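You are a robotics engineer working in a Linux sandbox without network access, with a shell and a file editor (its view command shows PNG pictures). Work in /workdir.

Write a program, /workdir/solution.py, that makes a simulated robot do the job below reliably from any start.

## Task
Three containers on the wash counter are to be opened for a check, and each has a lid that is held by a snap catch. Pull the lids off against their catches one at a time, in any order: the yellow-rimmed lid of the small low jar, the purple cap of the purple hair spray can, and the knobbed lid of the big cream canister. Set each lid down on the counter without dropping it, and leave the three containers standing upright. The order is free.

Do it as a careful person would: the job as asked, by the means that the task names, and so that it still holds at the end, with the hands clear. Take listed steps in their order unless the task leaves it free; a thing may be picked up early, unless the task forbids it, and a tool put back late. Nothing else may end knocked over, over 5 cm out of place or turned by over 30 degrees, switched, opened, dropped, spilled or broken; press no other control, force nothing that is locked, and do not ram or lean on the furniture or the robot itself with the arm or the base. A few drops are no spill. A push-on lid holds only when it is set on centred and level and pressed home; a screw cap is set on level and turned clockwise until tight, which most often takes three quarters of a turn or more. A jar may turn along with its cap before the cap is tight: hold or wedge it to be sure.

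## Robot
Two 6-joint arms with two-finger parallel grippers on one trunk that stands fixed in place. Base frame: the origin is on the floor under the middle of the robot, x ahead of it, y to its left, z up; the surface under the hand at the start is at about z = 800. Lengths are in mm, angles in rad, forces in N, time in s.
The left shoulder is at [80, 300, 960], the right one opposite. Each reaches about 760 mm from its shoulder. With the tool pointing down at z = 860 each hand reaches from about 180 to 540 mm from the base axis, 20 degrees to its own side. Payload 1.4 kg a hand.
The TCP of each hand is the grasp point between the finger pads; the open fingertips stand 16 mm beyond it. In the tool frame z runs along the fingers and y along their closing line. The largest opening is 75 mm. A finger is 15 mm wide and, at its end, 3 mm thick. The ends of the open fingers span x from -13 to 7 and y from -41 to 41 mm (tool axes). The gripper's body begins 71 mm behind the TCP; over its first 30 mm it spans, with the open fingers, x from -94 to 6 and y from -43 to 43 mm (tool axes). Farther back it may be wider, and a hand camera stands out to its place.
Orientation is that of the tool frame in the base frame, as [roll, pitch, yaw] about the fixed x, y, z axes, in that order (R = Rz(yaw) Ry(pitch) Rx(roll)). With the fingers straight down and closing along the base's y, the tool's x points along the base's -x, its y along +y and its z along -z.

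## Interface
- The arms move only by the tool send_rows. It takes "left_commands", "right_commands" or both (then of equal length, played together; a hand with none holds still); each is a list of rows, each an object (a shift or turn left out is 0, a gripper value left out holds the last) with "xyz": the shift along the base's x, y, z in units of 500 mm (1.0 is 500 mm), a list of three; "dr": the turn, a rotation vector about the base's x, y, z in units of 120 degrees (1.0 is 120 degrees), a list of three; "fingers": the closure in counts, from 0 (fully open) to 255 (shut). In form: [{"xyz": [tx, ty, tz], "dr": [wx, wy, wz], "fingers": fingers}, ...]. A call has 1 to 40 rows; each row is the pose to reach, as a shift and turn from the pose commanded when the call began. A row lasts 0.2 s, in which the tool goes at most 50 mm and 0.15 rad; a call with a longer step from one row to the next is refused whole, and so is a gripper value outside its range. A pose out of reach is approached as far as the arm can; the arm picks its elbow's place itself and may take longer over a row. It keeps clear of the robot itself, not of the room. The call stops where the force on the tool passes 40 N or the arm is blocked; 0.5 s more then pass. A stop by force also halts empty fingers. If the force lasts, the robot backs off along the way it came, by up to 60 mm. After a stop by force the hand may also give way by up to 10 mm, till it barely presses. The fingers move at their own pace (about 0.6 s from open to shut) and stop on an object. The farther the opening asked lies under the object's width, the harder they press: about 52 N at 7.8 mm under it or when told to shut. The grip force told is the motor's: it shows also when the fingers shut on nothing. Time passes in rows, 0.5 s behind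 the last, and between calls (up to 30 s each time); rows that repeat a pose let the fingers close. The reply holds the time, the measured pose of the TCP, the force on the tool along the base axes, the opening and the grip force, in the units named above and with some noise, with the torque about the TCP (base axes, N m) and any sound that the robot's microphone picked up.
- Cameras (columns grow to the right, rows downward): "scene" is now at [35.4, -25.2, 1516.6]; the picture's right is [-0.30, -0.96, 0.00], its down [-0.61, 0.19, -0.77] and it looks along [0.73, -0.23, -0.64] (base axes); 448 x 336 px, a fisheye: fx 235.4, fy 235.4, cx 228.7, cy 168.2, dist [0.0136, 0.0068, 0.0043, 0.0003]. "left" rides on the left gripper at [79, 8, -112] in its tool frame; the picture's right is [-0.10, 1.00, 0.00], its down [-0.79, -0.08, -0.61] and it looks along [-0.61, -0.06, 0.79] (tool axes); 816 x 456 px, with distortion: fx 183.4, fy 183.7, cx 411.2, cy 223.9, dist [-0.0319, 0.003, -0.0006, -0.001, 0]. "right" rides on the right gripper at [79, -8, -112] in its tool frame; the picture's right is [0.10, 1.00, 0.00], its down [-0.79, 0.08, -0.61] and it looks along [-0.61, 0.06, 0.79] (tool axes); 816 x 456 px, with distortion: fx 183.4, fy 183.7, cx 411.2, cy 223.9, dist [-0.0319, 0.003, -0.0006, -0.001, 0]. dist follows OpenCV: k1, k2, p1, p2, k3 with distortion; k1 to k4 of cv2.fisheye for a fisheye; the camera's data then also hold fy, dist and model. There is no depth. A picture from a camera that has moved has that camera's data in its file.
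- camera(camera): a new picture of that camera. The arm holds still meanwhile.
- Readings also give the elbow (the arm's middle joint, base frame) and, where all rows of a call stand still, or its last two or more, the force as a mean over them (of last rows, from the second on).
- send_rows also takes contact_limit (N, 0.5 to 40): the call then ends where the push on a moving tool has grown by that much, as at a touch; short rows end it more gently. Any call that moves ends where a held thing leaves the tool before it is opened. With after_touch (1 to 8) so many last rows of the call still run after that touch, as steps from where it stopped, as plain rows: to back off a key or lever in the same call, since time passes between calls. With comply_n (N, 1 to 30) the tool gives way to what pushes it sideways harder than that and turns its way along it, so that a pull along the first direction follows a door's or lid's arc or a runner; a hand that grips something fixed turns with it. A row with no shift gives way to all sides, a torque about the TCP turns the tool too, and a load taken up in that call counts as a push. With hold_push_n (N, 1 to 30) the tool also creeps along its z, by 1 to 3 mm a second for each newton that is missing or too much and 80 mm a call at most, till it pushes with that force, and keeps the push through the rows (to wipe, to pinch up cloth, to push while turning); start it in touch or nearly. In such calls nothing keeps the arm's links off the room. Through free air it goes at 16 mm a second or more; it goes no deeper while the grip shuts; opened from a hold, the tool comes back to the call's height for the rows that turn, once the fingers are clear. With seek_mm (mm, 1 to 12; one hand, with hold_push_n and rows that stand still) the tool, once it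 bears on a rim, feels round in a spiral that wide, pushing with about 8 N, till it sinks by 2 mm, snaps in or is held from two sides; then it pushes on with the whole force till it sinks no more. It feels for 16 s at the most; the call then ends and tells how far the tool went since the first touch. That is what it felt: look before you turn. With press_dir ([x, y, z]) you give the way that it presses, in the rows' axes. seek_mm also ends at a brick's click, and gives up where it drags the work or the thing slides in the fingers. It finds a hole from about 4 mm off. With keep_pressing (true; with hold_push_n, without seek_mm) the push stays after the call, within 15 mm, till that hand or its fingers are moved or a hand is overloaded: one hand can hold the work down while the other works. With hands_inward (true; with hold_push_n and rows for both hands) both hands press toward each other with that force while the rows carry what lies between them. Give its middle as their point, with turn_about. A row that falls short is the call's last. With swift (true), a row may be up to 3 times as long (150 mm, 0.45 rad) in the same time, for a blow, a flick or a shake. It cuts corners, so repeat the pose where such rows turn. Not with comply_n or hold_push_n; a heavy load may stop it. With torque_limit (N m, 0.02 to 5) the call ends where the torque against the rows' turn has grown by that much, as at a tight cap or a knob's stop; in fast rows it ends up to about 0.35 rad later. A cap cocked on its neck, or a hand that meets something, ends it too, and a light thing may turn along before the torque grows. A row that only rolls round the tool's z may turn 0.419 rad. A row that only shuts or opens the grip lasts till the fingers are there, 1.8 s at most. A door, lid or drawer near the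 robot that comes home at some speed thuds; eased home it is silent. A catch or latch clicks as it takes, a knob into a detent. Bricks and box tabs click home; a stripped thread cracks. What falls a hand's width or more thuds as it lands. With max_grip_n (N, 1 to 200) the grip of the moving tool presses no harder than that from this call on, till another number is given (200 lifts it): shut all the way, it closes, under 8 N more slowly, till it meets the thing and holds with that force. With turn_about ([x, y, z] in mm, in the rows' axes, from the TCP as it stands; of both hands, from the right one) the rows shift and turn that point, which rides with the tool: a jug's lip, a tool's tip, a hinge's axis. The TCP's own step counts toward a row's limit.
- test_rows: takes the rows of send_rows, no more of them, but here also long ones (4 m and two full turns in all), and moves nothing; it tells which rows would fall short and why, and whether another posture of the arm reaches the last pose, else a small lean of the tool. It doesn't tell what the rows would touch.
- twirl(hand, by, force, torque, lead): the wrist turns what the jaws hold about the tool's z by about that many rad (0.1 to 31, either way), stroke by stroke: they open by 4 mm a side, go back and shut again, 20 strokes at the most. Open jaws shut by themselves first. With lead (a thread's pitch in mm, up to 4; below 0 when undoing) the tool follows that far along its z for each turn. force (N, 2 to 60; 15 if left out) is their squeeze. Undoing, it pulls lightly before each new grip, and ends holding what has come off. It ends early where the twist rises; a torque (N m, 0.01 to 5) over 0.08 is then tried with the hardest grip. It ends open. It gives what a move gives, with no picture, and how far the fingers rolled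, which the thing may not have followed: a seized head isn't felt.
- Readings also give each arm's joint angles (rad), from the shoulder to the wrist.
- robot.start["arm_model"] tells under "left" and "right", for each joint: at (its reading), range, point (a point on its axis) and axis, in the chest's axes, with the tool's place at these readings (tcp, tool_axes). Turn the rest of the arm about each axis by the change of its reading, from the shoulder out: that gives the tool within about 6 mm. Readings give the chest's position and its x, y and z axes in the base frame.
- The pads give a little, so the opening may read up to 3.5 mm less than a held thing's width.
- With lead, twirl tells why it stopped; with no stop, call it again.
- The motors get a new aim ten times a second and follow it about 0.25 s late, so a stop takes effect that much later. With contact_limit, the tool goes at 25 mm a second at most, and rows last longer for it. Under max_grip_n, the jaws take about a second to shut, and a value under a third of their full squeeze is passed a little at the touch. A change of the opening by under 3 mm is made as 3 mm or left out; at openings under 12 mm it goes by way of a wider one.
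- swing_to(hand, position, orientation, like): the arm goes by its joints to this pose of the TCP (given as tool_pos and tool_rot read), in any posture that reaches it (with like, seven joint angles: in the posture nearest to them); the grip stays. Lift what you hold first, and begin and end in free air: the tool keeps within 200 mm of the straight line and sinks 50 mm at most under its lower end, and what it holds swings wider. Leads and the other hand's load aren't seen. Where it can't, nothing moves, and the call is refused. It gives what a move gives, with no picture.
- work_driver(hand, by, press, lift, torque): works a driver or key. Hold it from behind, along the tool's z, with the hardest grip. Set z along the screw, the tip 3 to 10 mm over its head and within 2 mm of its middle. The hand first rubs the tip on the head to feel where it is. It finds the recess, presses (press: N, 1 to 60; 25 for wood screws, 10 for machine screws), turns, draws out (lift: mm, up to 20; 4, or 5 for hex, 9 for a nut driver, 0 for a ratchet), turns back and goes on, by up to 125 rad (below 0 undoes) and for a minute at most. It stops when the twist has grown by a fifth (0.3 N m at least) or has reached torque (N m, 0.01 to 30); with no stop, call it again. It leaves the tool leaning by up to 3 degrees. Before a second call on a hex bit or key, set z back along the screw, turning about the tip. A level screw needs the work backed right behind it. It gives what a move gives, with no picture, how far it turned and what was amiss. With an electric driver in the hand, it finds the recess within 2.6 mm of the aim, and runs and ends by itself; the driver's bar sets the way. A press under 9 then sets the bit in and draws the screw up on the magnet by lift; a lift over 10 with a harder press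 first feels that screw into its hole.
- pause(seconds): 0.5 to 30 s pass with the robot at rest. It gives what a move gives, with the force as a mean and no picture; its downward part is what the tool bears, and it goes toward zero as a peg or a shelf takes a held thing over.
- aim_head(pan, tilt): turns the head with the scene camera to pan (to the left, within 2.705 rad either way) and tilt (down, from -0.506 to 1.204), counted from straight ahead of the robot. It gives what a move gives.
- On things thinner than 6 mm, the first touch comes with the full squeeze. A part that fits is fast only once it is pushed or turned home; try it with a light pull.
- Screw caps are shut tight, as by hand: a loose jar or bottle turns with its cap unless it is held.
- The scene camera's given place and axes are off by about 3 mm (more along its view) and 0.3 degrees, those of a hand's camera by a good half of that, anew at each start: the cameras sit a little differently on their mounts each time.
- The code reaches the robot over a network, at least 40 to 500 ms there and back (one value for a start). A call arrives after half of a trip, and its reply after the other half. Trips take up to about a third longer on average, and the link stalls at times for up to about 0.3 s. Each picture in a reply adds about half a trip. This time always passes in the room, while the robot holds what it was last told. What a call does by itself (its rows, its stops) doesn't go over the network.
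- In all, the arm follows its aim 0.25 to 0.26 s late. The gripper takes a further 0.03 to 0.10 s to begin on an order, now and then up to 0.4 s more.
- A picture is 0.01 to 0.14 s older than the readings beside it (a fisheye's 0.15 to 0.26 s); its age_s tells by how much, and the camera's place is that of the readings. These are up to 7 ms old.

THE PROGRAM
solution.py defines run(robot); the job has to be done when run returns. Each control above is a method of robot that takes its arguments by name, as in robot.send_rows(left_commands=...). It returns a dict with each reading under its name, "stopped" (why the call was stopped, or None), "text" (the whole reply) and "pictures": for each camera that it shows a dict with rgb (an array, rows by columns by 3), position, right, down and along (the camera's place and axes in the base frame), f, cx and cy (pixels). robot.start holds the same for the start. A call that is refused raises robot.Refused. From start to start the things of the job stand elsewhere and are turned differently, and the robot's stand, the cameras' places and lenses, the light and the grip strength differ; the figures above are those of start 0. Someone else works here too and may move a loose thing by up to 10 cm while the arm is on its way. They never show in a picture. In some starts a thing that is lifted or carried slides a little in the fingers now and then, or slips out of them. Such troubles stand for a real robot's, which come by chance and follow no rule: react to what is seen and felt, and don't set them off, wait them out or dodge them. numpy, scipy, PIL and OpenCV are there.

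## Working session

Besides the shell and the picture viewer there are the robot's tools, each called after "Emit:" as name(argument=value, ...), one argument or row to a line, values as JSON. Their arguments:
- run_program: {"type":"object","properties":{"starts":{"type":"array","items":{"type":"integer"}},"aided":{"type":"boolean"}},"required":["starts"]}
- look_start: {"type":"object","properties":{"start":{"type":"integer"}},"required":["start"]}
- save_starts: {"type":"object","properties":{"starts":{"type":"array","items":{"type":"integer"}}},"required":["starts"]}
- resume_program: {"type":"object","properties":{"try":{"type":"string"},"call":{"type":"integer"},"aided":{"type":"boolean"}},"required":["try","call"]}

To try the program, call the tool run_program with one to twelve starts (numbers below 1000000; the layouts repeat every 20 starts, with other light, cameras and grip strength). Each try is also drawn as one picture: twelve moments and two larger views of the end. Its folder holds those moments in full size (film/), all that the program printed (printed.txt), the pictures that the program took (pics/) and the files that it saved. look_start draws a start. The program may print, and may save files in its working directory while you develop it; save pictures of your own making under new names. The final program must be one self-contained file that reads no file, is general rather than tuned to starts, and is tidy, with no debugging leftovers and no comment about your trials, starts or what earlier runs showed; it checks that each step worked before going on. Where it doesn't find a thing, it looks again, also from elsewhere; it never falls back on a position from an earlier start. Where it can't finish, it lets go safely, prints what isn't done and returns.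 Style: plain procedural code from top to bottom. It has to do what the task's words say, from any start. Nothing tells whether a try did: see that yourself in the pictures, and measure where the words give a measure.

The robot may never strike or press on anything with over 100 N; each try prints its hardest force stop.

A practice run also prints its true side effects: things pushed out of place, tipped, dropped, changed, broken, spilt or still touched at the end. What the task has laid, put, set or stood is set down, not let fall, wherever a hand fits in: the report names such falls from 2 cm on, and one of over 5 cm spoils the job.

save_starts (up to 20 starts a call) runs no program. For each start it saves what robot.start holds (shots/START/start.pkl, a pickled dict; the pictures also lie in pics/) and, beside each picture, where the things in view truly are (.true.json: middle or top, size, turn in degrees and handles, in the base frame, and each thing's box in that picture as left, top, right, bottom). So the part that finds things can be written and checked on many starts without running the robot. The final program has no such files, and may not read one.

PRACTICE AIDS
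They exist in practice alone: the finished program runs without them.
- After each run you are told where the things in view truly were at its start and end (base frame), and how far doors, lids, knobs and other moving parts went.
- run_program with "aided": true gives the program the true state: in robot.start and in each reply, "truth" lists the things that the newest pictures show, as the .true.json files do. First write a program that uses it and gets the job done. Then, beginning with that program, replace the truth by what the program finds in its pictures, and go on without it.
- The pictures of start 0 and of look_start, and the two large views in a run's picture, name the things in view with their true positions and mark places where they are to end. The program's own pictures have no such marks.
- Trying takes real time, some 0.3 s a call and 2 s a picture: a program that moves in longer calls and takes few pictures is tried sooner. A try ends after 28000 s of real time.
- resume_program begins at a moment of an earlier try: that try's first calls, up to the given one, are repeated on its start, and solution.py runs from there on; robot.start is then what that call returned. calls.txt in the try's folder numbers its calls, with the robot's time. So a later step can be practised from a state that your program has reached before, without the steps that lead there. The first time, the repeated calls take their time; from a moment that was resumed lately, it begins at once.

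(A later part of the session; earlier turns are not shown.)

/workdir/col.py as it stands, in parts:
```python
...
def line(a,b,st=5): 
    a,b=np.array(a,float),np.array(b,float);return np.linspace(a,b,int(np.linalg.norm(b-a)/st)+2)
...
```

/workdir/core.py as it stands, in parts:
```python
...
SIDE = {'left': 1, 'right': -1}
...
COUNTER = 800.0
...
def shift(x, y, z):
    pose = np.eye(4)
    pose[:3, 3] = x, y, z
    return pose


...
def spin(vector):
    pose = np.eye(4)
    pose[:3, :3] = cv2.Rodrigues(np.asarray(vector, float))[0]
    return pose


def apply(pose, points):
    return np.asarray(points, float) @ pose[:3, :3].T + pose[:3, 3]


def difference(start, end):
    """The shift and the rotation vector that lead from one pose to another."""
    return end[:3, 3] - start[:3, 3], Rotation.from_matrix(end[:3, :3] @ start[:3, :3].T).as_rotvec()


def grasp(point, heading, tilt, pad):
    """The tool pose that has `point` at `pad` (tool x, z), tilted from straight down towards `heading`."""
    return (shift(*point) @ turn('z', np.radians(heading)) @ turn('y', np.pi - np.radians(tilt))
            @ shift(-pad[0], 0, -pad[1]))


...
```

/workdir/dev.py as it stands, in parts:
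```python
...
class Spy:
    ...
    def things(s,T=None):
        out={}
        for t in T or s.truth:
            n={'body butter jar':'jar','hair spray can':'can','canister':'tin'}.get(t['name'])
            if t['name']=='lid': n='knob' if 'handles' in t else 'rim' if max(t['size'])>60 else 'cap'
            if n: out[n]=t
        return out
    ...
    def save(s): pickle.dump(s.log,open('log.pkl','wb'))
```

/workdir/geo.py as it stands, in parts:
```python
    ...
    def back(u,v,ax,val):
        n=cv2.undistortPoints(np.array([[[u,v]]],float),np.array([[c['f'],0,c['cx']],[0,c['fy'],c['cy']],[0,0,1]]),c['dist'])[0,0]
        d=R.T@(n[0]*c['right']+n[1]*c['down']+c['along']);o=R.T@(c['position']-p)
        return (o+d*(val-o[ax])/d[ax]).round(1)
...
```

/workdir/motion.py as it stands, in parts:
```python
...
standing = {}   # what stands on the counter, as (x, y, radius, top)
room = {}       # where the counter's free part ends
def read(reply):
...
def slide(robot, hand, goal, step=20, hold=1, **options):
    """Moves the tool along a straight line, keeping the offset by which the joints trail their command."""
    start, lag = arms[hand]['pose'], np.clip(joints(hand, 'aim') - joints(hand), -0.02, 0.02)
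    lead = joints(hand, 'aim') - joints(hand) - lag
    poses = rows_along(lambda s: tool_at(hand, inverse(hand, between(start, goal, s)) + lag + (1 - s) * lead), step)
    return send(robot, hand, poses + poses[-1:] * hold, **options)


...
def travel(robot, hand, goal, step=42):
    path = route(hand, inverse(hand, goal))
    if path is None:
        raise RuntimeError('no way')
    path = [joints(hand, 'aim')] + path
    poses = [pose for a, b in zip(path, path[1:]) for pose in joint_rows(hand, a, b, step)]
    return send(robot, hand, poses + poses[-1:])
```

View /workdir/a.png

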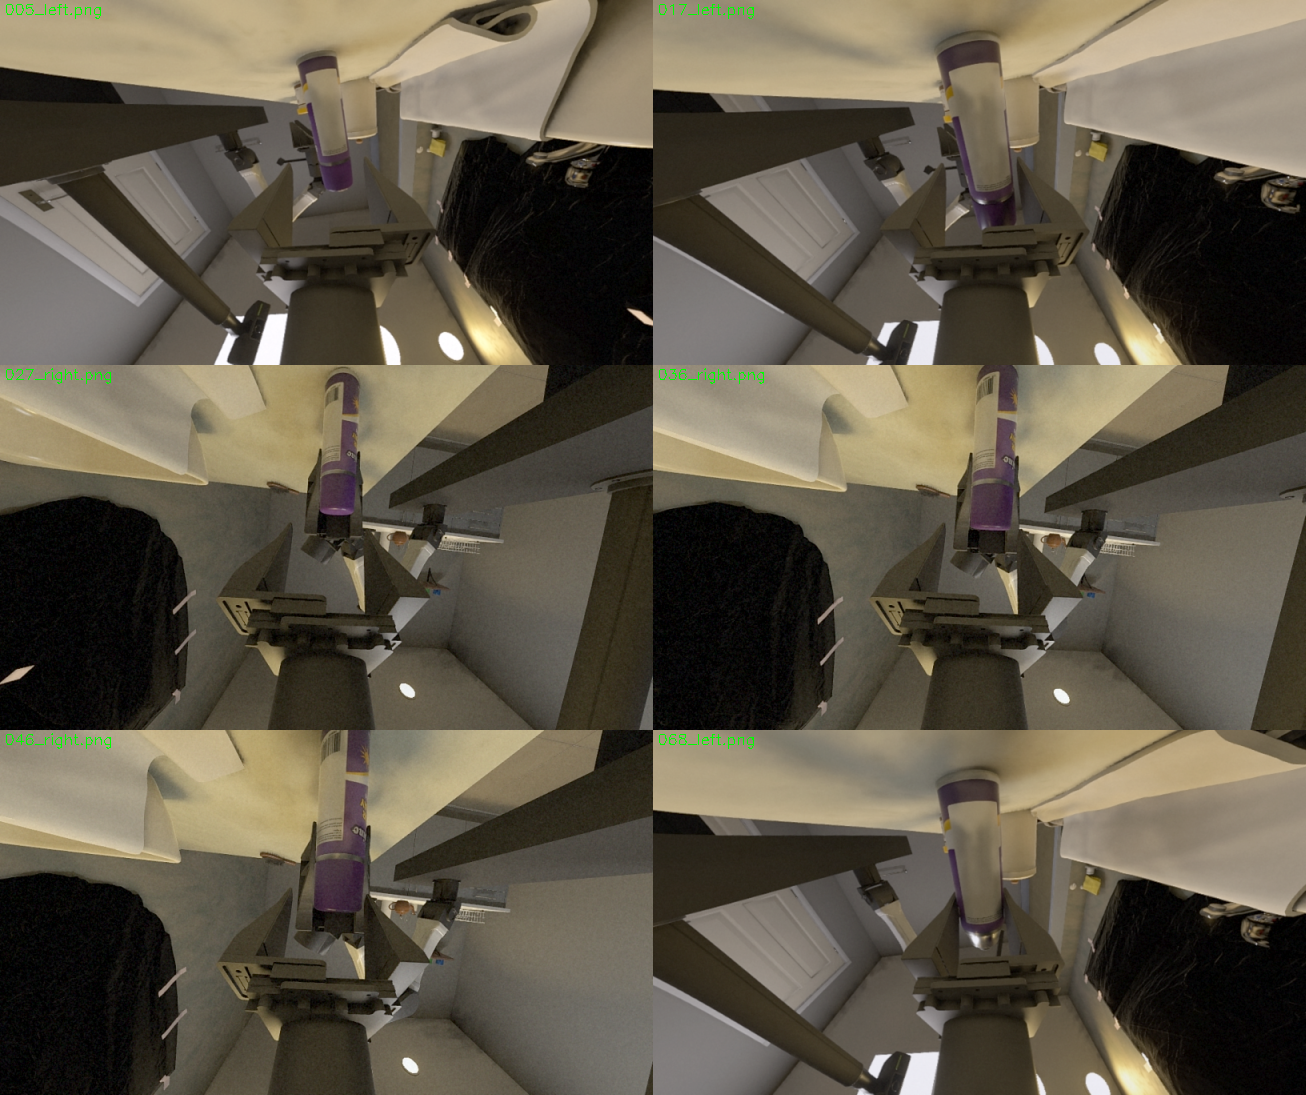

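```bash
cd /workdir && cat > solution.py <<'E'
import sys
sys.path.insert(0,'/workdir')
from motion import *
from dev import Spy
def back(T,head,d,up=0): return shift(-d*np.cos(np.radians(head)),-d*np.sin(np.radians(head)),up)@T
def run(robot):
    robot=Spy(robot)
    try:
        read(robot.start);T=robot.things()
        jar=np.array(T['rim']['centre']);can=np.array(T['cap']['centre']);knob=np.array(T['knob']['handles'][0])
        standing.update(jar=(*jar[:2],36,853),can=(*can[:2],24,966),tin=(*knob[:2],58,950),knob=(*knob[:2],12,970));room['back']=jar[0]+190
        park={h:grasp((300,360*SIDE[h],1000),15*SIDE[h],35,(0,0)) for h in SIDE}
        for h in SIDE: travel(robot,h,park[h])
        read(robot.aim_head(pan=0,tilt=0.95));robot.camera(camera='scene')
        def az(h,p): return np.degrees(np.arctan2(p[1]-300*SIDE[h],p[0]-60))
        for h,p,t,pad,offs in (('right',knob,45,(-3,5),((60,45),(30,15))),('right',jar,22,(0,10),((60,45),(35,18))),('left',np.r_[can[:2],888],78,(-1,9),((80,20),(40,5))),('left',np.r_[can[:2],953],50,(-1,7),((60,45),(35,18)))):
            hd=az(h,p);G=grasp(p,hd,t,pad)
            travel(robot,h,back(G,hd,*offs[0]));robot.camera(camera=h)
            slide(robot,h,back(G,hd,*offs[1]));robot.camera(camera=h)
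            slide(robot,h,back(G,hd,*offs[0]))
            if p is jar: travel(robot,h,park[h])
    finally: robot.save()
E
```

```text
(no output)
```

Emit:
run_program(
  starts=[12,21,36,25],
  aided=true,
)

```text
start 12: the program ran to its end; ended at 39 s after 25 calls; force stops 0; side effects: none; picture: runs/010_start12/film.png
truly, at the start (base frame, mm): body butter jar middle [350.0, -150.0, 825.0], turned -90.0 degrees; hair spray can middle [402.0, 29.0, 877.0], turned 126.0 degrees; canister middle [457.0, -292.0, 869.0], turned -91.0 degrees; lid middle [350.0, -150.0, 848.0], turned -90.0 degrees; lid middle [454.0, -290.0, 945.0], turned -91.0 degrees; top left vanity drawer middle [450.0, 310.0, 678.0], slid to 0.0 (shut 0.0, open 465.0); hairbrush middle [576.0, 463.0, 820.0], turned -42.0 degrees; lid middle [402.0, 29.0, 944.0], turned 126.0 degrees; towel middle [597.0, -165.0, 841.0], its own corners [[491.0, 17.0, 806.0], [484.0, -342.0, 814.0], [706.0, -345.0, 834.0], [706.0, 20.0, 832.0]], 45% lying open; second left vanity drawer middle [450.0, 310.0, 547.0], slid to 0.0 (shut 0.0, open 465.0); top right vanity drawer middle [450.0, -604.0, 678.0], slid to 0.0 (shut 0.0, open 465.0)
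truly, at the end (base frame, mm): body butter jar middle [350.0, -150.0, 825.0], turned -90.0 degrees; hair spray can middle [402.0, 29.0, 877.0], turned 126.0 degrees; canister middle [457.0, -292.0, 869.0], turned -91.0 degrees; lid middle [402.0, 29.0, 944.0], turned 126.0 degrees; lid middle [454.0, -290.0, 945.0], turned -91.0 degrees; lid middle [350.0, -150.0, 848.0], turned -90.0 degrees; towel middle [597.0, -165.0, 841.0], its own corners [[491.0, 17.0, 806.0], [484.0, -342.0, 814.0], [706.0, -345.0, 834.0], [706.0, 20.0, 832.0]], 45% lying open; top left vanity drawer middle [450.0, 310.0, 678.0], slid to 0.0 (shut 0.0, open 465.0); top right vanity drawer middle [450.0, -604.0, 678.0], slid to 0.0 (shut 0.0, open 465.0)
truly, parts that move: top left vanity drawer slides from 0 (shut) to 465 (open) mm: 0 at the start, 0 to 0 on the way, 0 at the end; second left vanity drawer slides from 0 (shut) to 465 (open) mm: 0 at the start, 0 to 0 on the way, 0 at the end; top right vanity drawer slides from 0 (shut) to 465 (open) mm: 0 at the start, 0 to 0 on the way, 0 at the end

start 21: the program ran to its end; ended at 46 s after 25 calls; force stops 0; side effects: none; picture: runs/010_start21/film.png
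truly, at the start (base frame, mm): body butter jar middle [550.0, -150.0, 825.0], turned -90.0 degrees; hair spray can middle [601.0, 91.0, 877.0], turned 62.0 degrees; canister middle [657.0, -292.0, 869.0], turned -91.0 degrees; lid middle [550.0, -150.0, 848.0], turned -90.0 degrees; lid middle [654.0, -290.0, 945.0], turned -91.0 degrees; lid middle [601.0, 91.0, 944.0], turned 62.0 degrees; top left vanity drawer middle [650.0, 310.0, 678.0], slid to 0.0 (shut 0.0, open 465.0); second left vanity drawer middle [650.0, 310.0, 547.0], slid to 0.0 (shut 0.0, open 465.0); hairbrush middle [776.0, 463.0, 820.0], turned -42.0 degrees; towel middle [797.0, -165.0, 841.0], its own corners [[691.0, 17.0, 806.0], [684.0, -342.0, 814.0], [906.0, -345.0, 834.0], [906.0, 20.0, 832.0]], 45% lying open; top right vanity drawer middle [650.0, -604.0, 678.0], slid to 0.0 (shut 0.0, open 465.0)
truly, at the end (base frame, mm): body butter jar middle [550.0, -150.0, 825.0], turned -90.0 degrees; hair spray can middle [601.0, 91.0, 877.0], turned 62.0 degrees; canister middle [657.0, -292.0, 869.0], turned -91.0 degrees; lid middle [601.0, 91.0, 944.0], turned 62.0 degrees; lid middle [550.0, -150.0, 848.0], turned -90.0 degrees; lid middle [654.0, -290.0, 945.0], turned -91.0 degrees; top left vanity drawer middle [650.0, 310.0, 678.0], slid to 0.0 (shut 0.0, open 465.0); towel middle [797.0, -165.0, 841.0], its own corners [[691.0, 17.0, 806.0], [684.0, -342.0, 814.0], [906.0, -345.0, 834.0], [906.0, 20.0, 832.0]], 45% lying open; hairbrush middle [776.0, 463.0, 820.0], turned -42.0 degrees
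truly, parts that move: top left vanity drawer slides from 0 (shut) to 465 (open) mm: 0 at the start, 0 to 0 on the way, 0 at the end; second left vanity drawer slides from 0 (shut) to 465 (open) mm: 0 at the start, 0 to 0 on the way, 0 at the end; top right vanity drawer slides from 0 (shut) to 465 (open) mm: 0 at the start, 0 to 0 on the way, 0 at the end

start 36: the program ran to its end; ended at 37 s after 25 calls; force stops 0; side effects: none; picture: runs/010_start36/film.png
truly, at the start (base frame, mm): body butter jar middle [450.0, -50.0, 825.0], turned -90.0 degrees; hair spray can middle [478.0, 264.0, 877.0], turned -31.0 degrees; canister middle [557.0, -192.0, 869.0], turned -91.0 degrees; lid middle [478.0, 264.0, 944.0], turned -31.0 degrees; lid middle [554.0, -190.0, 945.0], turned -91.0 degrees; lid middle [450.0, -50.0, 848.0], turned -90.0 degrees; top right vanity drawer middle [550.0, -504.0, 678.0], slid to 0.0 (shut 0.0, open 465.0); top left vanity drawer middle [550.0, 410.0, 678.0], slid to 0.0 (shut 0.0, open 465.0); towel middle [697.0, -65.0, 841.0], its own corners [[591.0, 117.0, 806.0], [584.0, -242.0, 814.0], [806.0, -245.0, 834.0], [806.0, 120.0, 832.0]], 45% lying open; cleaning cloth middle [785.0, -432.0, 815.0], its own corners [[728.0, -424.0, 822.0], [812.0, -446.0, 834.0], [846.0, -363.0, 804.0], [765.0, -357.0, 813.0]], 41% lying open; second right vanity drawer middle [550.0, -504.0, 547.0], slid to 0.0 (shut 0.0, open 465.0); second left vanity drawer middle [550.0, 410.0, 547.0], slid to 0.0 (shut 0.0, open 465.0)
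truly, at the end (base frame, mm): body butter jar middle [450.0, -50.0, 825.0], turned -90.0 degrees; hair spray can middle [478.0, 264.0, 877.0], turned -31.0 degrees; canister middle [557.0, -192.0, 869.0], turned -91.0 degrees; lid middle [478.0, 264.0, 944.0], turned -31.0 degrees; lid middle [554.0, -190.0, 945.0], turned -91.0 degrees; lid middle [450.0, -50.0, 848.0], turned -90.0 degrees; top left vanity drawer middle [550.0, 410.0, 678.0], slid to 0.0 (shut 0.0, open 465.0); top right vanity drawer middle [550.0, -504.0, 678.0], slid to 0.0 (shut 0.0, open 465.0); hairbrush middle [676.0, 563.0, 820.0], turned -42.0 degrees
truly, parts that move: top right vanity drawer slides from 0 (shut) to 465 (open) mm: 0 at the start, 0 to 0 on the way, 0 at the end; top left vanity drawer slides from 0 (shut) to 465 (open) mm: 0 at the start, 0 to 0 on the way, 0 at the end; second right vanity drawer slides from 0 (shut) to 465 (open) mm: 0 at the start, 0 to 0 on the way, 0 at the end; second left vanity drawer slides from 0 (shut) to 465 (open) mm: 0 at the start, 0 to 0 on the way, 0 at the end

start 25: the program ran to its end; ended at 37 s after 25 calls; force stops 0; side effects: none; picture: runs/010_start25/film.png
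truly, at the start (base frame, mm): body butter jar middle [450.0, 50.0, 825.0], turned -90.0 degrees; hair spray can middle [496.0, 202.0, 877.0], turned 69.0 degrees; canister middle [557.0, -92.0, 869.0], turned -91.0 degrees; lid middle [496.0, 202.0, 944.0], turned 69.0 degrees; lid middle [450.0, 50.0, 848.0], turned -90.0 degrees; lid middle [554.0, -90.0, 945.0], turned -91.0 degrees; top right vanity drawer middle [550.0, -404.0, 678.0], slid to 0.0 (shut 0.0, open 465.0); top left vanity drawer middle [550.0, 510.0, 678.0], slid to 0.0 (shut 0.0, open 465.0); second right vanity drawer middle [550.0, -404.0, 547.0], slid to 0.0 (shut 0.0, open 465.0); cleaning cloth middle [785.0, -332.0, 815.0], its own corners [[728.0, -324.0, 822.0], [812.0, -346.0, 834.0], [846.0, -263.0, 804.0], [765.0, -257.0, 813.0]], 41% lying open; towel middle [697.0, 35.0, 841.0], its own corners [[591.0, 217.0, 806.0], [584.0, -142.0, 814.0], [806.0, -145.0, 834.0], [806.0, 220.0, 832.0]], 45% lying open; second left vanity drawer middle [550.0, 510.0, 547.0], slid to 0.0 (shut 0.0, open 465.0)
truly, at the end (base frame, mm): body butter jar middle [450.0, 50.0, 825.0], turned -90.0 degrees; hair spray can middle [496.0, 202.0, 877.0], turned 69.0 degrees; canister middle [557.0, -92.0, 869.0], turned -91.0 degrees; lid middle [496.0, 202.0, 944.0], turned 69.0 degrees; lid middle [450.0, 50.0, 848.0], turned -90.0 degrees; lid middle [554.0, -90.0, 945.0], turned -91.0 degrees; towel middle [697.0, 35.0, 841.0], its own corners [[591.0, 217.0, 806.0], [584.0, -142.0, 814.0], [806.0, -145.0, 834.0], [806.0, 220.0, 832.0]], 45% lying open; top right vanity drawer middle [550.0, -404.0, 678.0], slid to 0.0 (shut 0.0, open 465.0)
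truly, parts that move: top right vanity drawer slides from 0 (shut) to 465 (open) mm: 0 at the start, 0 to 0 on the way, 0 at the end; top left vanity drawer slides from 0 (shut) to 465 (open) mm: 0 at the start, 0 to 0 on the way, 0 at the end; second right vanity drawer slides from 0 (shut) to 465 (open) mm: 0 at the start, 0 to 0 on the way, 0 at the end; second left vanity drawer slides from 0 (shut) to 465 (open) mm: 0 at the start, 0 to 0 on the way, 0 at the end
```

```bash
cd /workdir && cat > crop.py <<'E'
import sys,pickle,numpy as np,cv2
def pics(run):
    return [(i,kw['camera'],r['pictures'][kw['camera']],r.get('truth')) for i,(n,kw,r) in enumerate(pickle.load(open(run+'/log.pkl','rb'))) if n=='camera']
def grid(ims,cols):
    h=max(i.shape[0] for i in ims);w=max(i.shape[1] for i in ims)
    G=np.zeros((h*((len(ims)+cols-1)//cols),w*cols,3),np.uint8)
    for k,i in enumerate(ims): G[k//cols*h:k//cols*h+i.shape[0],k%cols*w:k%cols*w+i.shape[1]]=i
    return G
def out(ims,cols,name='a.png'): cv2.imwrite('/workdir/'+name,grid(ims,cols)[...,::-1])
E
python3 - <<'E'
from crop import *
ims=[];sc=[]
for s in (12,21,36,25):
    P=pics(f'runs/010_start{s}')
    sc.append(cv2.resize(P[0][2]['rgb'],None,fx=1.5,fy=1.5,interpolation=cv2.INTER_CUBIC))
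    for k in (1,2,3,4): ims.append(cv2.resize(P[k][2]['rgb'][60:260,300:520][::-1,::-1],None,fx=1.5,fy=1.5,interpolation=cv2.INTER_CUBIC))
out(ims,4);out(sc,2,'b.png')
E
```

```text
(no output)
```

View /workdir/a.png

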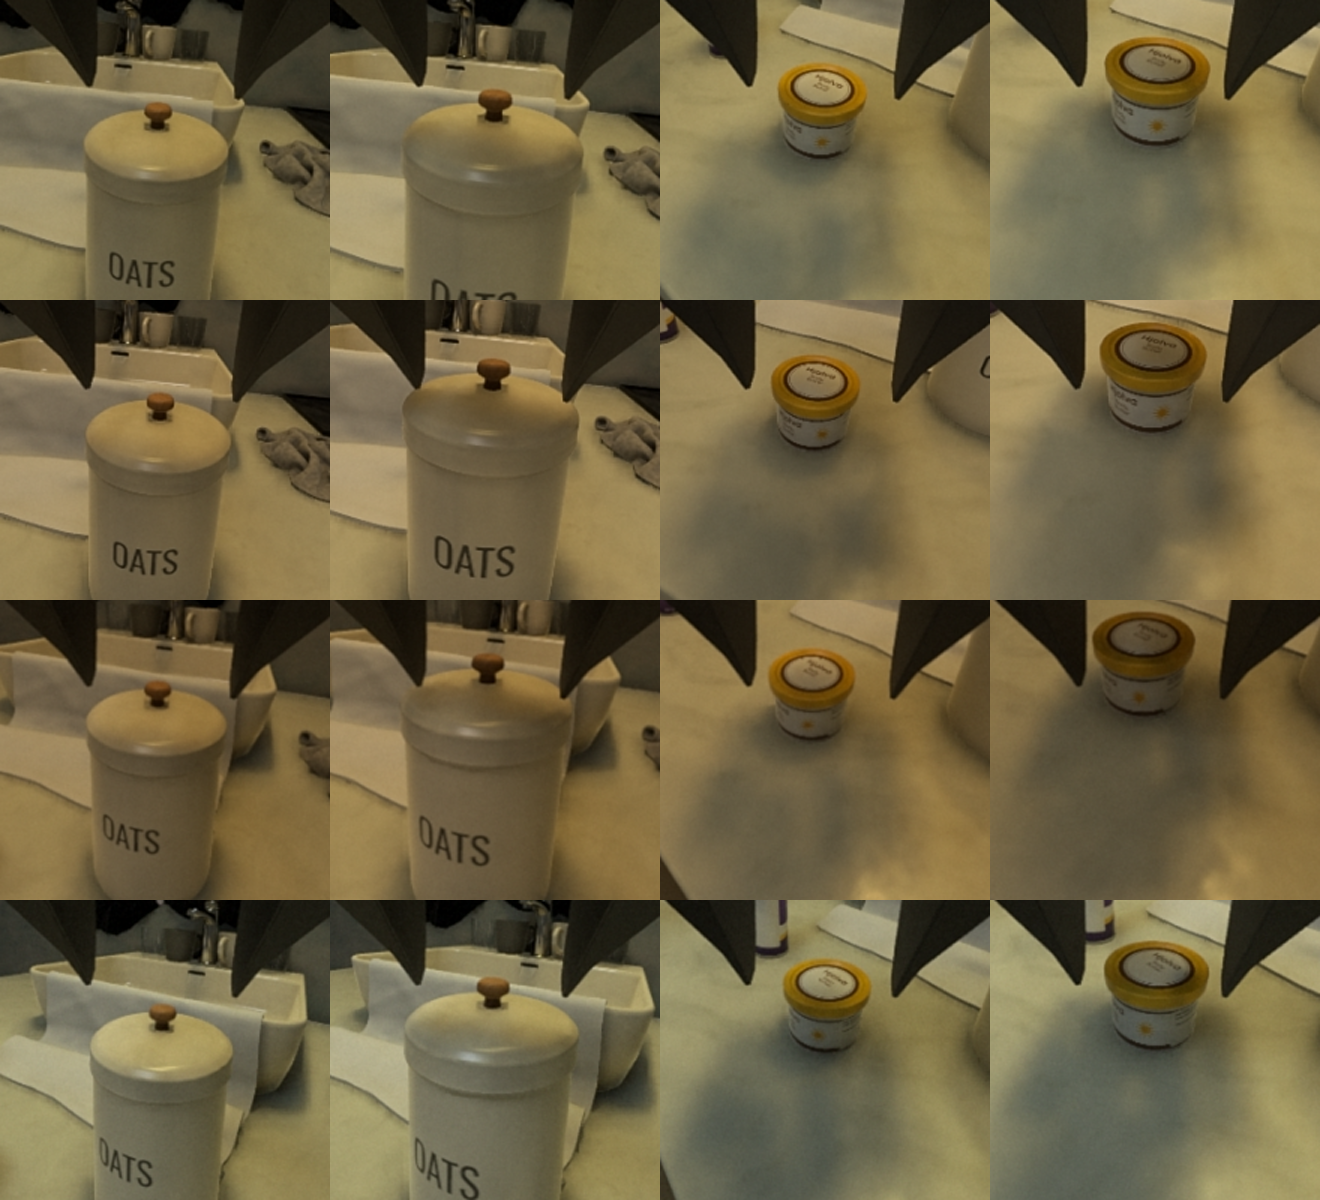

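View /workdir/b.png

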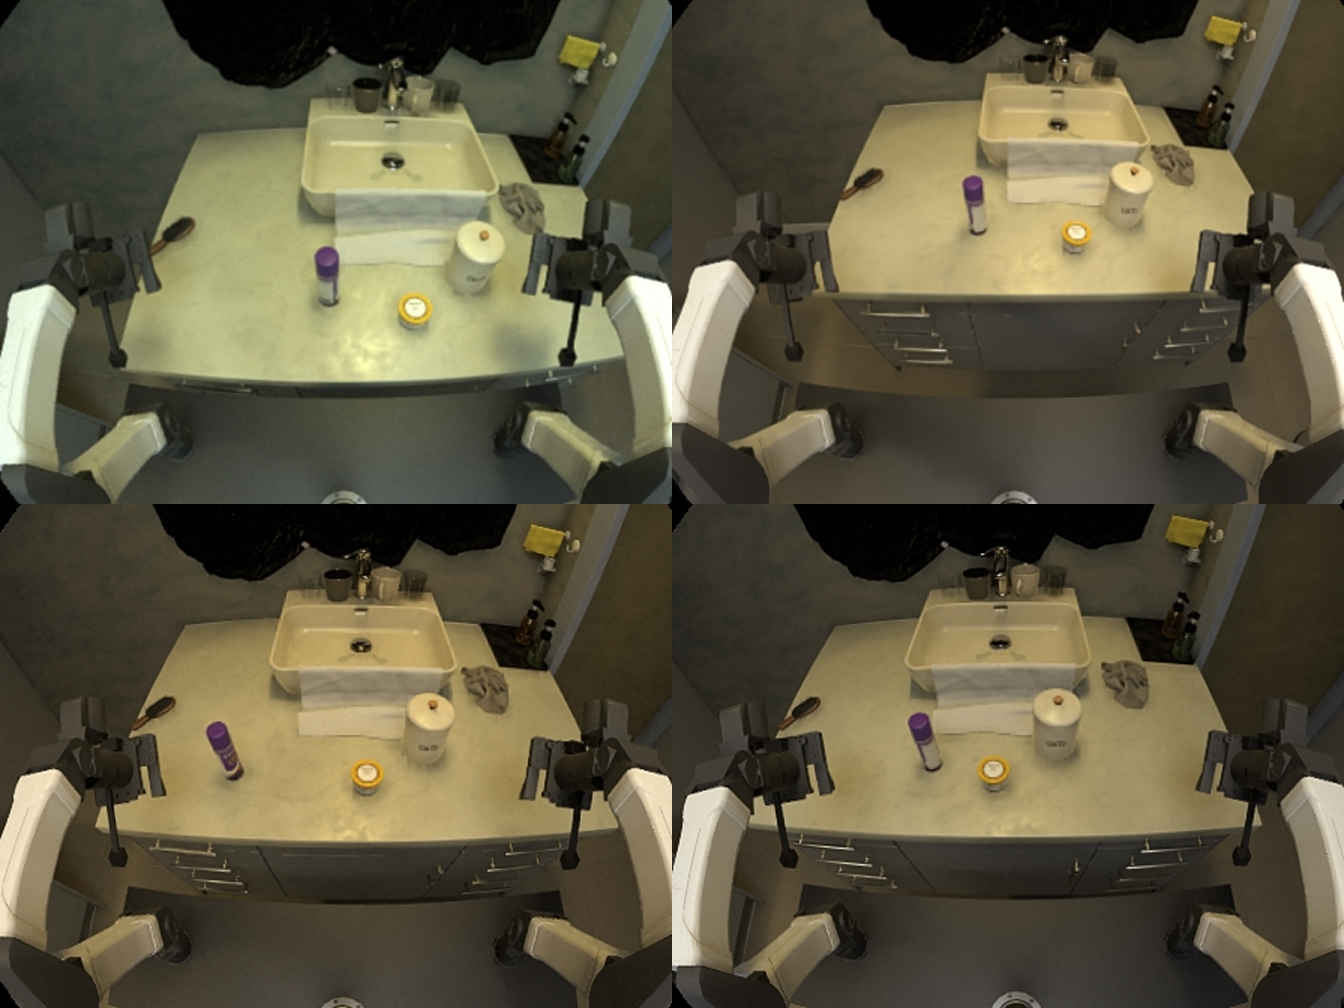

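```bash
cd /workdir && cat > feat.py <<'E'
from crop import *
def tints(rgb,blur=0.8):
    s=cv2.GaussianBlur(rgb.astype(np.float32),(0,0),blur)
    g=s.mean(2);L=np.log(s+0.12*np.percentile(g,80))
    bright=(g>np.percentile(g,70))&(g<np.percentile(g,95))
    L-=np.median(L[bright]-L[bright].mean(1,keepdims=True),0)
    r,gr,b=L.transpose(2,0,1)
    return {'yellow':(r+gr)/2-b,'purple':(r+b)/2-gr,'brown':r-gr}
def heat(f,hi):
    return cv2.applyColorMap(np.clip(f/hi*255,0,255).astype(np.uint8),cv2.COLORMAP_TURBO)[...,::-1]
if __name__=='__main__':
    ims=[]
    for s in (12,21,36,25):
        P=pics(f'runs/010_start{s}')
        for k,n,hi in ((2,'brown',.5),(4,'yellow',1),(5,'purple',.6),(6,'purple',.6),(8,'purple',.6)):
            ims.append(heat(tints(P[k][2]['rgb'])[n],hi)[:300,290:530][::-1,::-1])
    out(ims,5)
    ims=[]
    for s in (12,21,36,25):
        P=pics(f'runs/010_start{s}');t=tints(P[0][2]['rgb'],.5)
        ims+=[heat(t[n],hi)[:260] for n,hi in (('brown',.5),('yellow',1),('purple',.6))]
    out(ims,3,'b.png')
E
python3 feat.py
```

```text
(no output)
```

View /workdir/a.png

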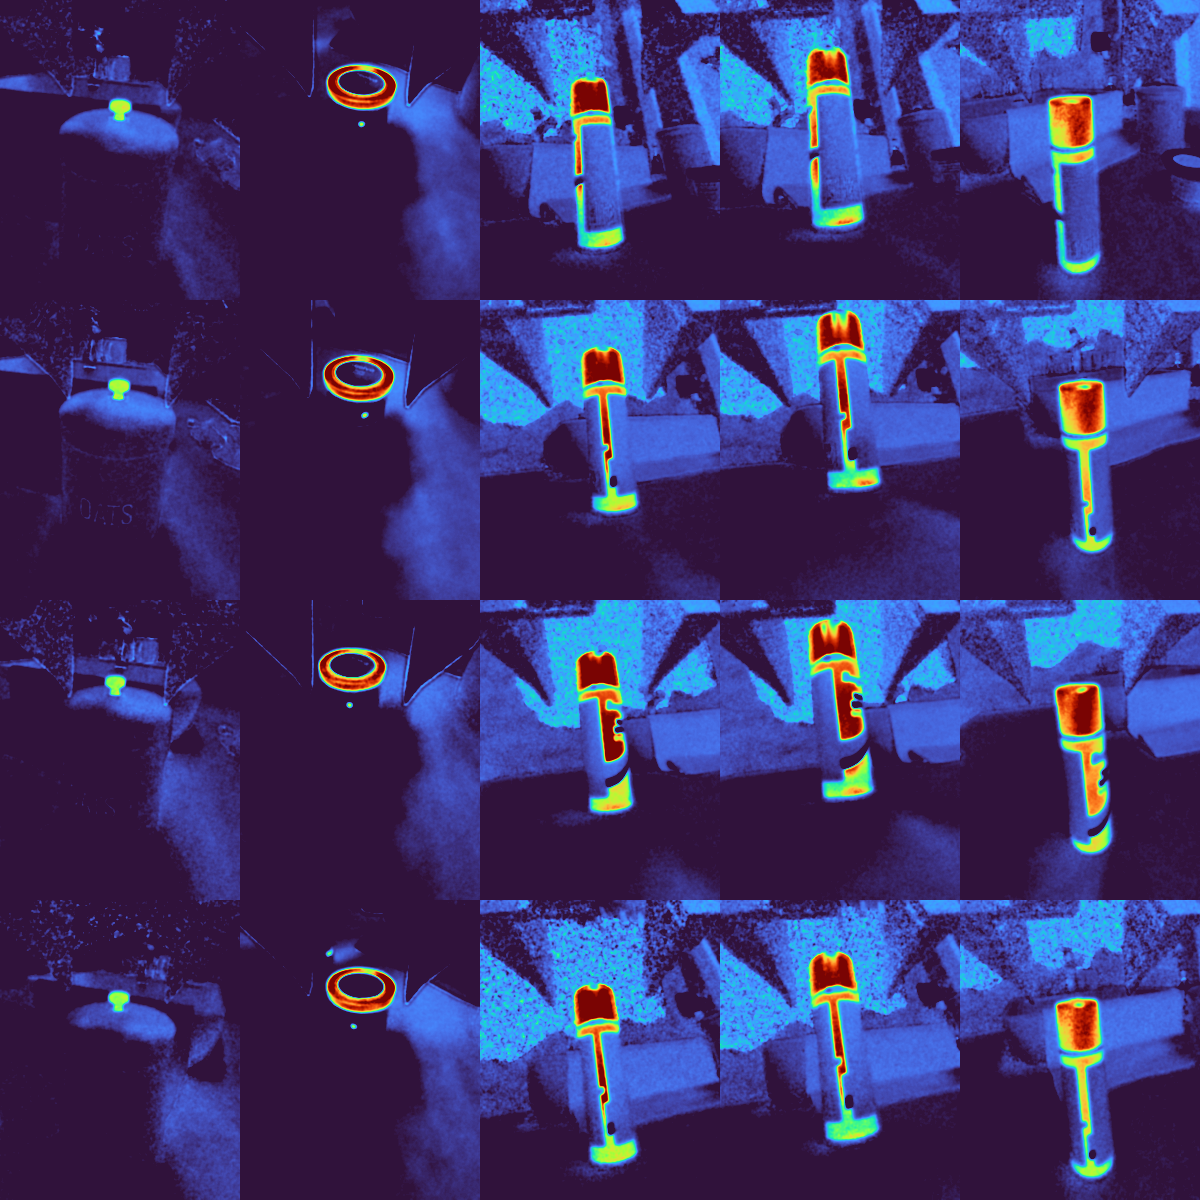

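View /workdir/b.png

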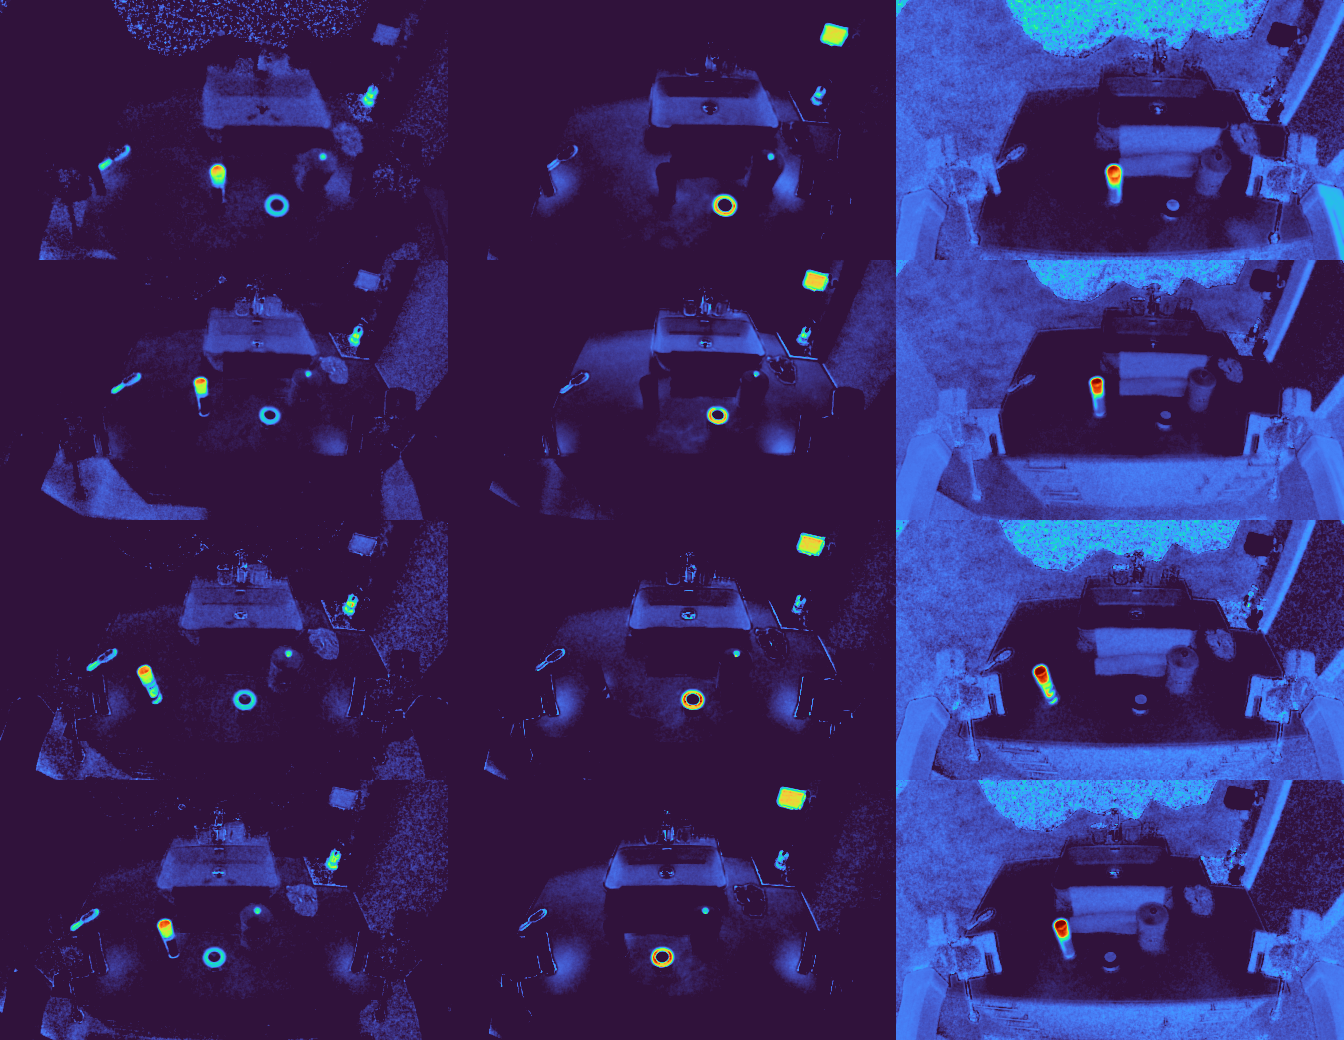

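```bash
cd /workdir && cat > vision.py <<'E'
from core import *
from scipy.ndimage import map_coordinates

# Per container: its lid's colour, the height of the lid's grasp point over the counter, and the
# coloured part's profile as (height from the grasp point, radius).
SHAPES = {
    'jar': dict(colour='yellow', height=48, profile=[(-5, 36), (4, 36), (5, 35)]),
    'can': dict(colour='purple', height=153, profile=[(-149, 24), (11, 24), (13, 22)]),
    'canister': dict(colour='brown', height=162,
                     profile=[(-5.5, 8), (-3.5, 10.3), (0, 11.2), (3, 10), (5, 7.5), (6, 3)]),
}
CONTRAST = {'yellow': 0.8, 'purple': 0.3, 'brown': 0.2}


# ------------------------------------------------------------------ vision

def project(picture, points):
    axes = np.array([picture['right'], picture['down'], picture['along']])
    x, y, z = np.moveaxis((points - picture['position']) @ axes.T, -1, 0)
    k = picture['dist']
    if picture['model'] == 'fisheye':
        off_axis = np.hypot(x, y) + 1e-9
        angle = np.arctan2(off_axis, z)
        scale = angle * np.polyval([k[3], k[2], k[1], k[0], 1], angle ** 2) / off_axis
        u, v = x * scale, y * scale
    else:
        x, y = np.clip([x, y] / np.maximum(z, 1), -3, 3)
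        r2 = x * x + y * y
        scale = np.polyval([k[4], k[1], k[0], 1], r2)
        u = x * scale + 2 * k[2] * x * y + k[3] * (r2 + 2 * x * x)
        v = y * scale + 2 * k[3] * x * y + k[2] * (r2 + 2 * y * y)
    return np.stack([picture['f'] * u + picture['cx'], picture['fy'] * v + picture['cy']], -1)


def sample(image, pixels):
    if image.ndim == 3:
        return np.stack([sample(image[..., i], pixels) for i in range(3)], -1)
    return map_coordinates(image, [pixels[..., 1], pixels[..., 0]], order=1)


def plane(xs, ys, z):
    return np.stack(np.broadcast_arrays(xs[:, None], ys[None, :], z), -1)


def balanced(picture, around, reach):
    """The picture's colours as shares of the counter's colour near a place."""
    rgb = cv2.GaussianBlur(picture['rgb'].astype(np.float32), (0, 0), 0.6)
    span = np.linspace(-reach, reach, 40)
    colours = sample(rgb, project(picture, plane(around[0] + span, around[1] + span, COUNTER))).reshape(-1, 3)
    colours = colours[colours.sum(1) > 0]
    lit = colours[colours.sum(1) >= np.median(colours.sum(1))]
    return rgb / np.median(lit, 0)


def tint(rgb, colour):
    """How strongly each pixel has a lid's colour: about 1 on the lid and 0 elsewhere."""
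    r, g, b = np.moveaxis(np.log(rgb + 0.12), -1, 0)
    strength = {'yellow': (r + g) / 2 - b, 'purple': np.minimum(r - g, b - g), 'brown': np.minimum(r - g, g - b)}
    return np.clip(strength[colour] / CONTRAST[colour], 0, 1.3)


def outline(picture, profile, pose):
    """Points of a round thing, in its own frame, that lie on its outline, and the outline's normals."""
    angles = np.linspace(0, 2 * np.pi, 72, endpoint=False)
    points = np.array([(r * np.cos(a), r * np.sin(a), z) for z, r in profile for a in angles])
    pixels = project(picture, apply(pose, points))
    hull = cv2.convexHull(pixels.astype(np.float32), returnPoints=False)[:, 0]
    hull = np.r_[hull, hull[0]]
    length = np.r_[0, np.cumsum(np.linalg.norm(np.diff(pixels[hull], axis=0), axis=1))]
    stations = np.linspace(0, length[-1], 120, endpoint=False)
    points = np.stack([np.interp(stations, length, points[hull, i]) for i in range(3)], -1)
    pixels = project(picture, apply(pose, points))
    tangents = np.roll(pixels, -1, 0) - np.roll(pixels, 1, 0)
    return points, tangents[:, ::-1] * [1, -1] / (np.linalg.norm(tangents, axis=1, keepdims=True) + 1e-9)


def edges(rgb, colour, pixels, normals, reach):
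    """Where the coloured area ends along each normal, and whether there is such an edge at all."""
    offsets = np.arange(-reach, reach + 0.1, 0.5)
    along = pixels[:, None] + offsets[:, None] * normals[:, None]
    drop = sample(colour, along - 2 * normals[:, None]) - sample(colour, along + 2 * normals[:, None])
    best = np.argmax(drop - 0.02 * np.abs(offsets), axis=1)
    found = along[np.arange(len(pixels)), best]
    ramp = sample(rgb, found[:, None] + np.linspace(-2.5, 2.5, 11)[:, None] * normals[:, None])
    step = ramp[:, :1] - ramp[:, -1:]
    inside = np.clip(((ramp - ramp[:, -1:]) * step).sum(2) / ((step ** 2).sum(2) + 1e-6), 0, 1)
    in_view = np.all((found > 4) & (found < np.array(colour.shape[::-1]) - 5), axis=1)
    return found + (0.5 * inside.sum(1) - 2.75)[:, None] * normals, (drop.max(1) > 0.4) & in_view


def fit_pose(picture, name, expected, search=24):
    """Fits a lid's outline to a hand camera's picture. Returns its pose and the share of the outline found."""
    shape = SHAPES[name]
    rgb = balanced(picture, expected[:2, 3], 90)
    colour = tint(rgb, shape['colour'])

    def moved(change):
        pose = spin([*change[3:], 0]) @ expected
        pose[:3, 3] = expected[:3, 3] + change[:3]
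        return pose

    points, normals = outline(picture, shape['profile'], expected)
    span = np.linspace(-search, search, 13)
    trials = np.stack(np.meshgrid(span, span, span * 0.6), -1).reshape(-1, 3)
    pixels = project(picture, apply(expected, points) + trials[:, None])
    score = (sample(colour, pixels - 3 * normals) - sample(colour, pixels + 3 * normals)).mean(1)
    change = np.r_[trials[np.argmax(score - 0.002 * np.linalg.norm(trials, axis=1))], 0, 0]
    doubt = np.array([9, 9, 9, 0.06, 0.06] if name != 'canister' else [9, 9, 9, 0.01, 0.01])
    for reach in (12, 8, 5, 3, 2, 2):
        points, normals = outline(picture, shape['profile'], moved(change))
        found, valid = edges(rgb, colour, project(picture, apply(moved(change), points)), normals, reach)

        def misses(change):
            return ((project(picture, apply(moved(change), points)) - found) * normals).sum(1)[valid]

        def costs(change):
            scaled = misses(change) / (0.3 * reach)
            return np.r_[0.5 * np.sign(scaled) * np.sqrt(np.log1p(scaled ** 2)), change / doubt]

        change = least_squares(costs, change, x_scale=doubt).x
    fit_pose.dbg = (project(picture, apply(moved(change), points)), found, valid, normals)
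    return moved(change), (np.abs(misses(change)) < 1).sum() / len(points)
E
cat > vt.py <<'E'
from vision import *
from crop import *
from dev import Spy
import sys,time
def draw(pic,z=4,half=None):
    px,found,valid,n=fit_pose.dbg
    c=(px.max(0)+px.min(0))/2;h=half or (px.max(0)-px.min(0)).max()/2+10;z=300/(2*h)
    M=np.array([[-z,0,150+z*c[0]],[0,-z,150+z*c[1]]])
    im=np.clip(cv2.warpAffine(pic['rgb'],M,(300,300),flags=cv2.INTER_CUBIC)*1.4,0,255).astype(np.uint8)
    for p,f,v in zip(px,found,valid):
        cv2.circle(im,tuple(np.int32((M@[*p,1])*16)),12,(0,255,0) if v else (0,120,255),-1,cv2.LINE_AA,4)
        if v: cv2.line(im,tuple(np.int32((M@[*p,1])*16)),tuple(np.int32((M@[*(p+5*(f-p)),1])*16)),(255,0,0),1,cv2.LINE_AA,4)
    return im
if __name__=='__main__':
    ims=[]
    for s in (12,21,36,25):
        P=pics(f'runs/010_start{s}');T=Spy.things(None,P[0][3]);line=''
        for k,n,t in ((1,'canister','knob'),(2,'canister','knob'),(3,'jar','rim'),(4,'jar','rim'),(5,'can','cap'),(6,'can','cap'),(7,'can','cap'),(8,'can','cap')):
            E=shift(*T[t]['centre'][:2],800+SHAPES[n]['height'])
            F,q=fit_pose(P[k][2],n,E);d,r=difference(E,F)
            line+=f"{n} {d} {np.degrees(r[:2])} {q:.2f}"+(' | ' if k%2 else '\n')
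            if k in(2,4,6,8): ims.append(draw(P[k][2]))
        print(line)
    out(ims,4)
E
time python3 vt.py
```

```text
canister [10.   0.8 -8.4] [-0.   0.1] 0.87 | canister [10.8  0.2 -7.3] [-0.1  0.1] 0.85
jar [ 5.5  1.9 -7.6] [-0.  2.] 1.00 | jar [ 5.6  1.7 -6.5] [0.2 2.3] 1.00
can [ 18.   -4.7 -13.2] [0.7 0.9] 0.55 | can [ 18.   -5.  -11.7] [0.8 1. ] 0.53
can [ 16.1  -2.  -12.7] [3.  3.2] 0.55 | can [ 16.5  -3.4 -10. ] [3.  3.5] 0.52

canister [7.9 1.7 6.5] [ 0. -0.] 0.86 | canister [7.6 0.9 5.5] [-0.  0.] 0.85
jar [7.8 7.5 0. ] [ 2.1 -1.6] 1.00 | jar [6.3 5.8 0.2] [ 2.3 -1. ] 1.00
can [-11.9  -5.7  18.6] [ 1.1 -2. ] 0.46 | can [-13.2  -4.   16.6] [-5.7  2.8] 0.27
can [ 7.3 -7.9 14. ] [-0.   0.3] 0.47 | can [ 5.3 -6.7 13.2] [ 0.1 -0. ] 0.39

canister [11.3  6.7  9.9] [-0.1 -0. ] 0.87 | canister [10.2  7.8  9.1] [-0.1 -0. ] 0.85
jar [ 6.7 16.9  2.8] [ 1.5 -2.6] 1.00 | jar [ 4.6 16.2  2.1] [ 1.4 -2.4] 1.00
can [-1.9 -2.8 12.3] [ 0.1 -1.1] 0.56 | can [-3.1 -2.3 10.8] [ 0.7 -0. ] 0.55
can [16.6 -2.3  5.9] [-0.7  2.6] 0.44 | can [14.8 -2.8  6. ] [-0.1  2.4] 0.46

canister [11.4  6.6 -8.8] [-0.1  0.1] 0.88 | canister [10.8  6.5 -6.5] [-0.1  0.1] 0.86
jar [ 5.8  6.  -7.2] [-1.3  1.6] 1.00 | jar [ 5.4  5.8 -6. ] [-1.1  1.4] 0.97
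can [ 11.3  -0.7 -22.4] [-2.   1.1] 0.41 | can [ 13.8  -0.9 -21. ] [-2.3  0.9] 0.42
can [15.8 -3.1  1.5] [-1.7 -1.2] 0.27 | can [ 14.1  -2.6 -18.4] [0.3 7.1] 0.39

real	0m3.004s
user	0m2.831s
sys	0m0.263s
```

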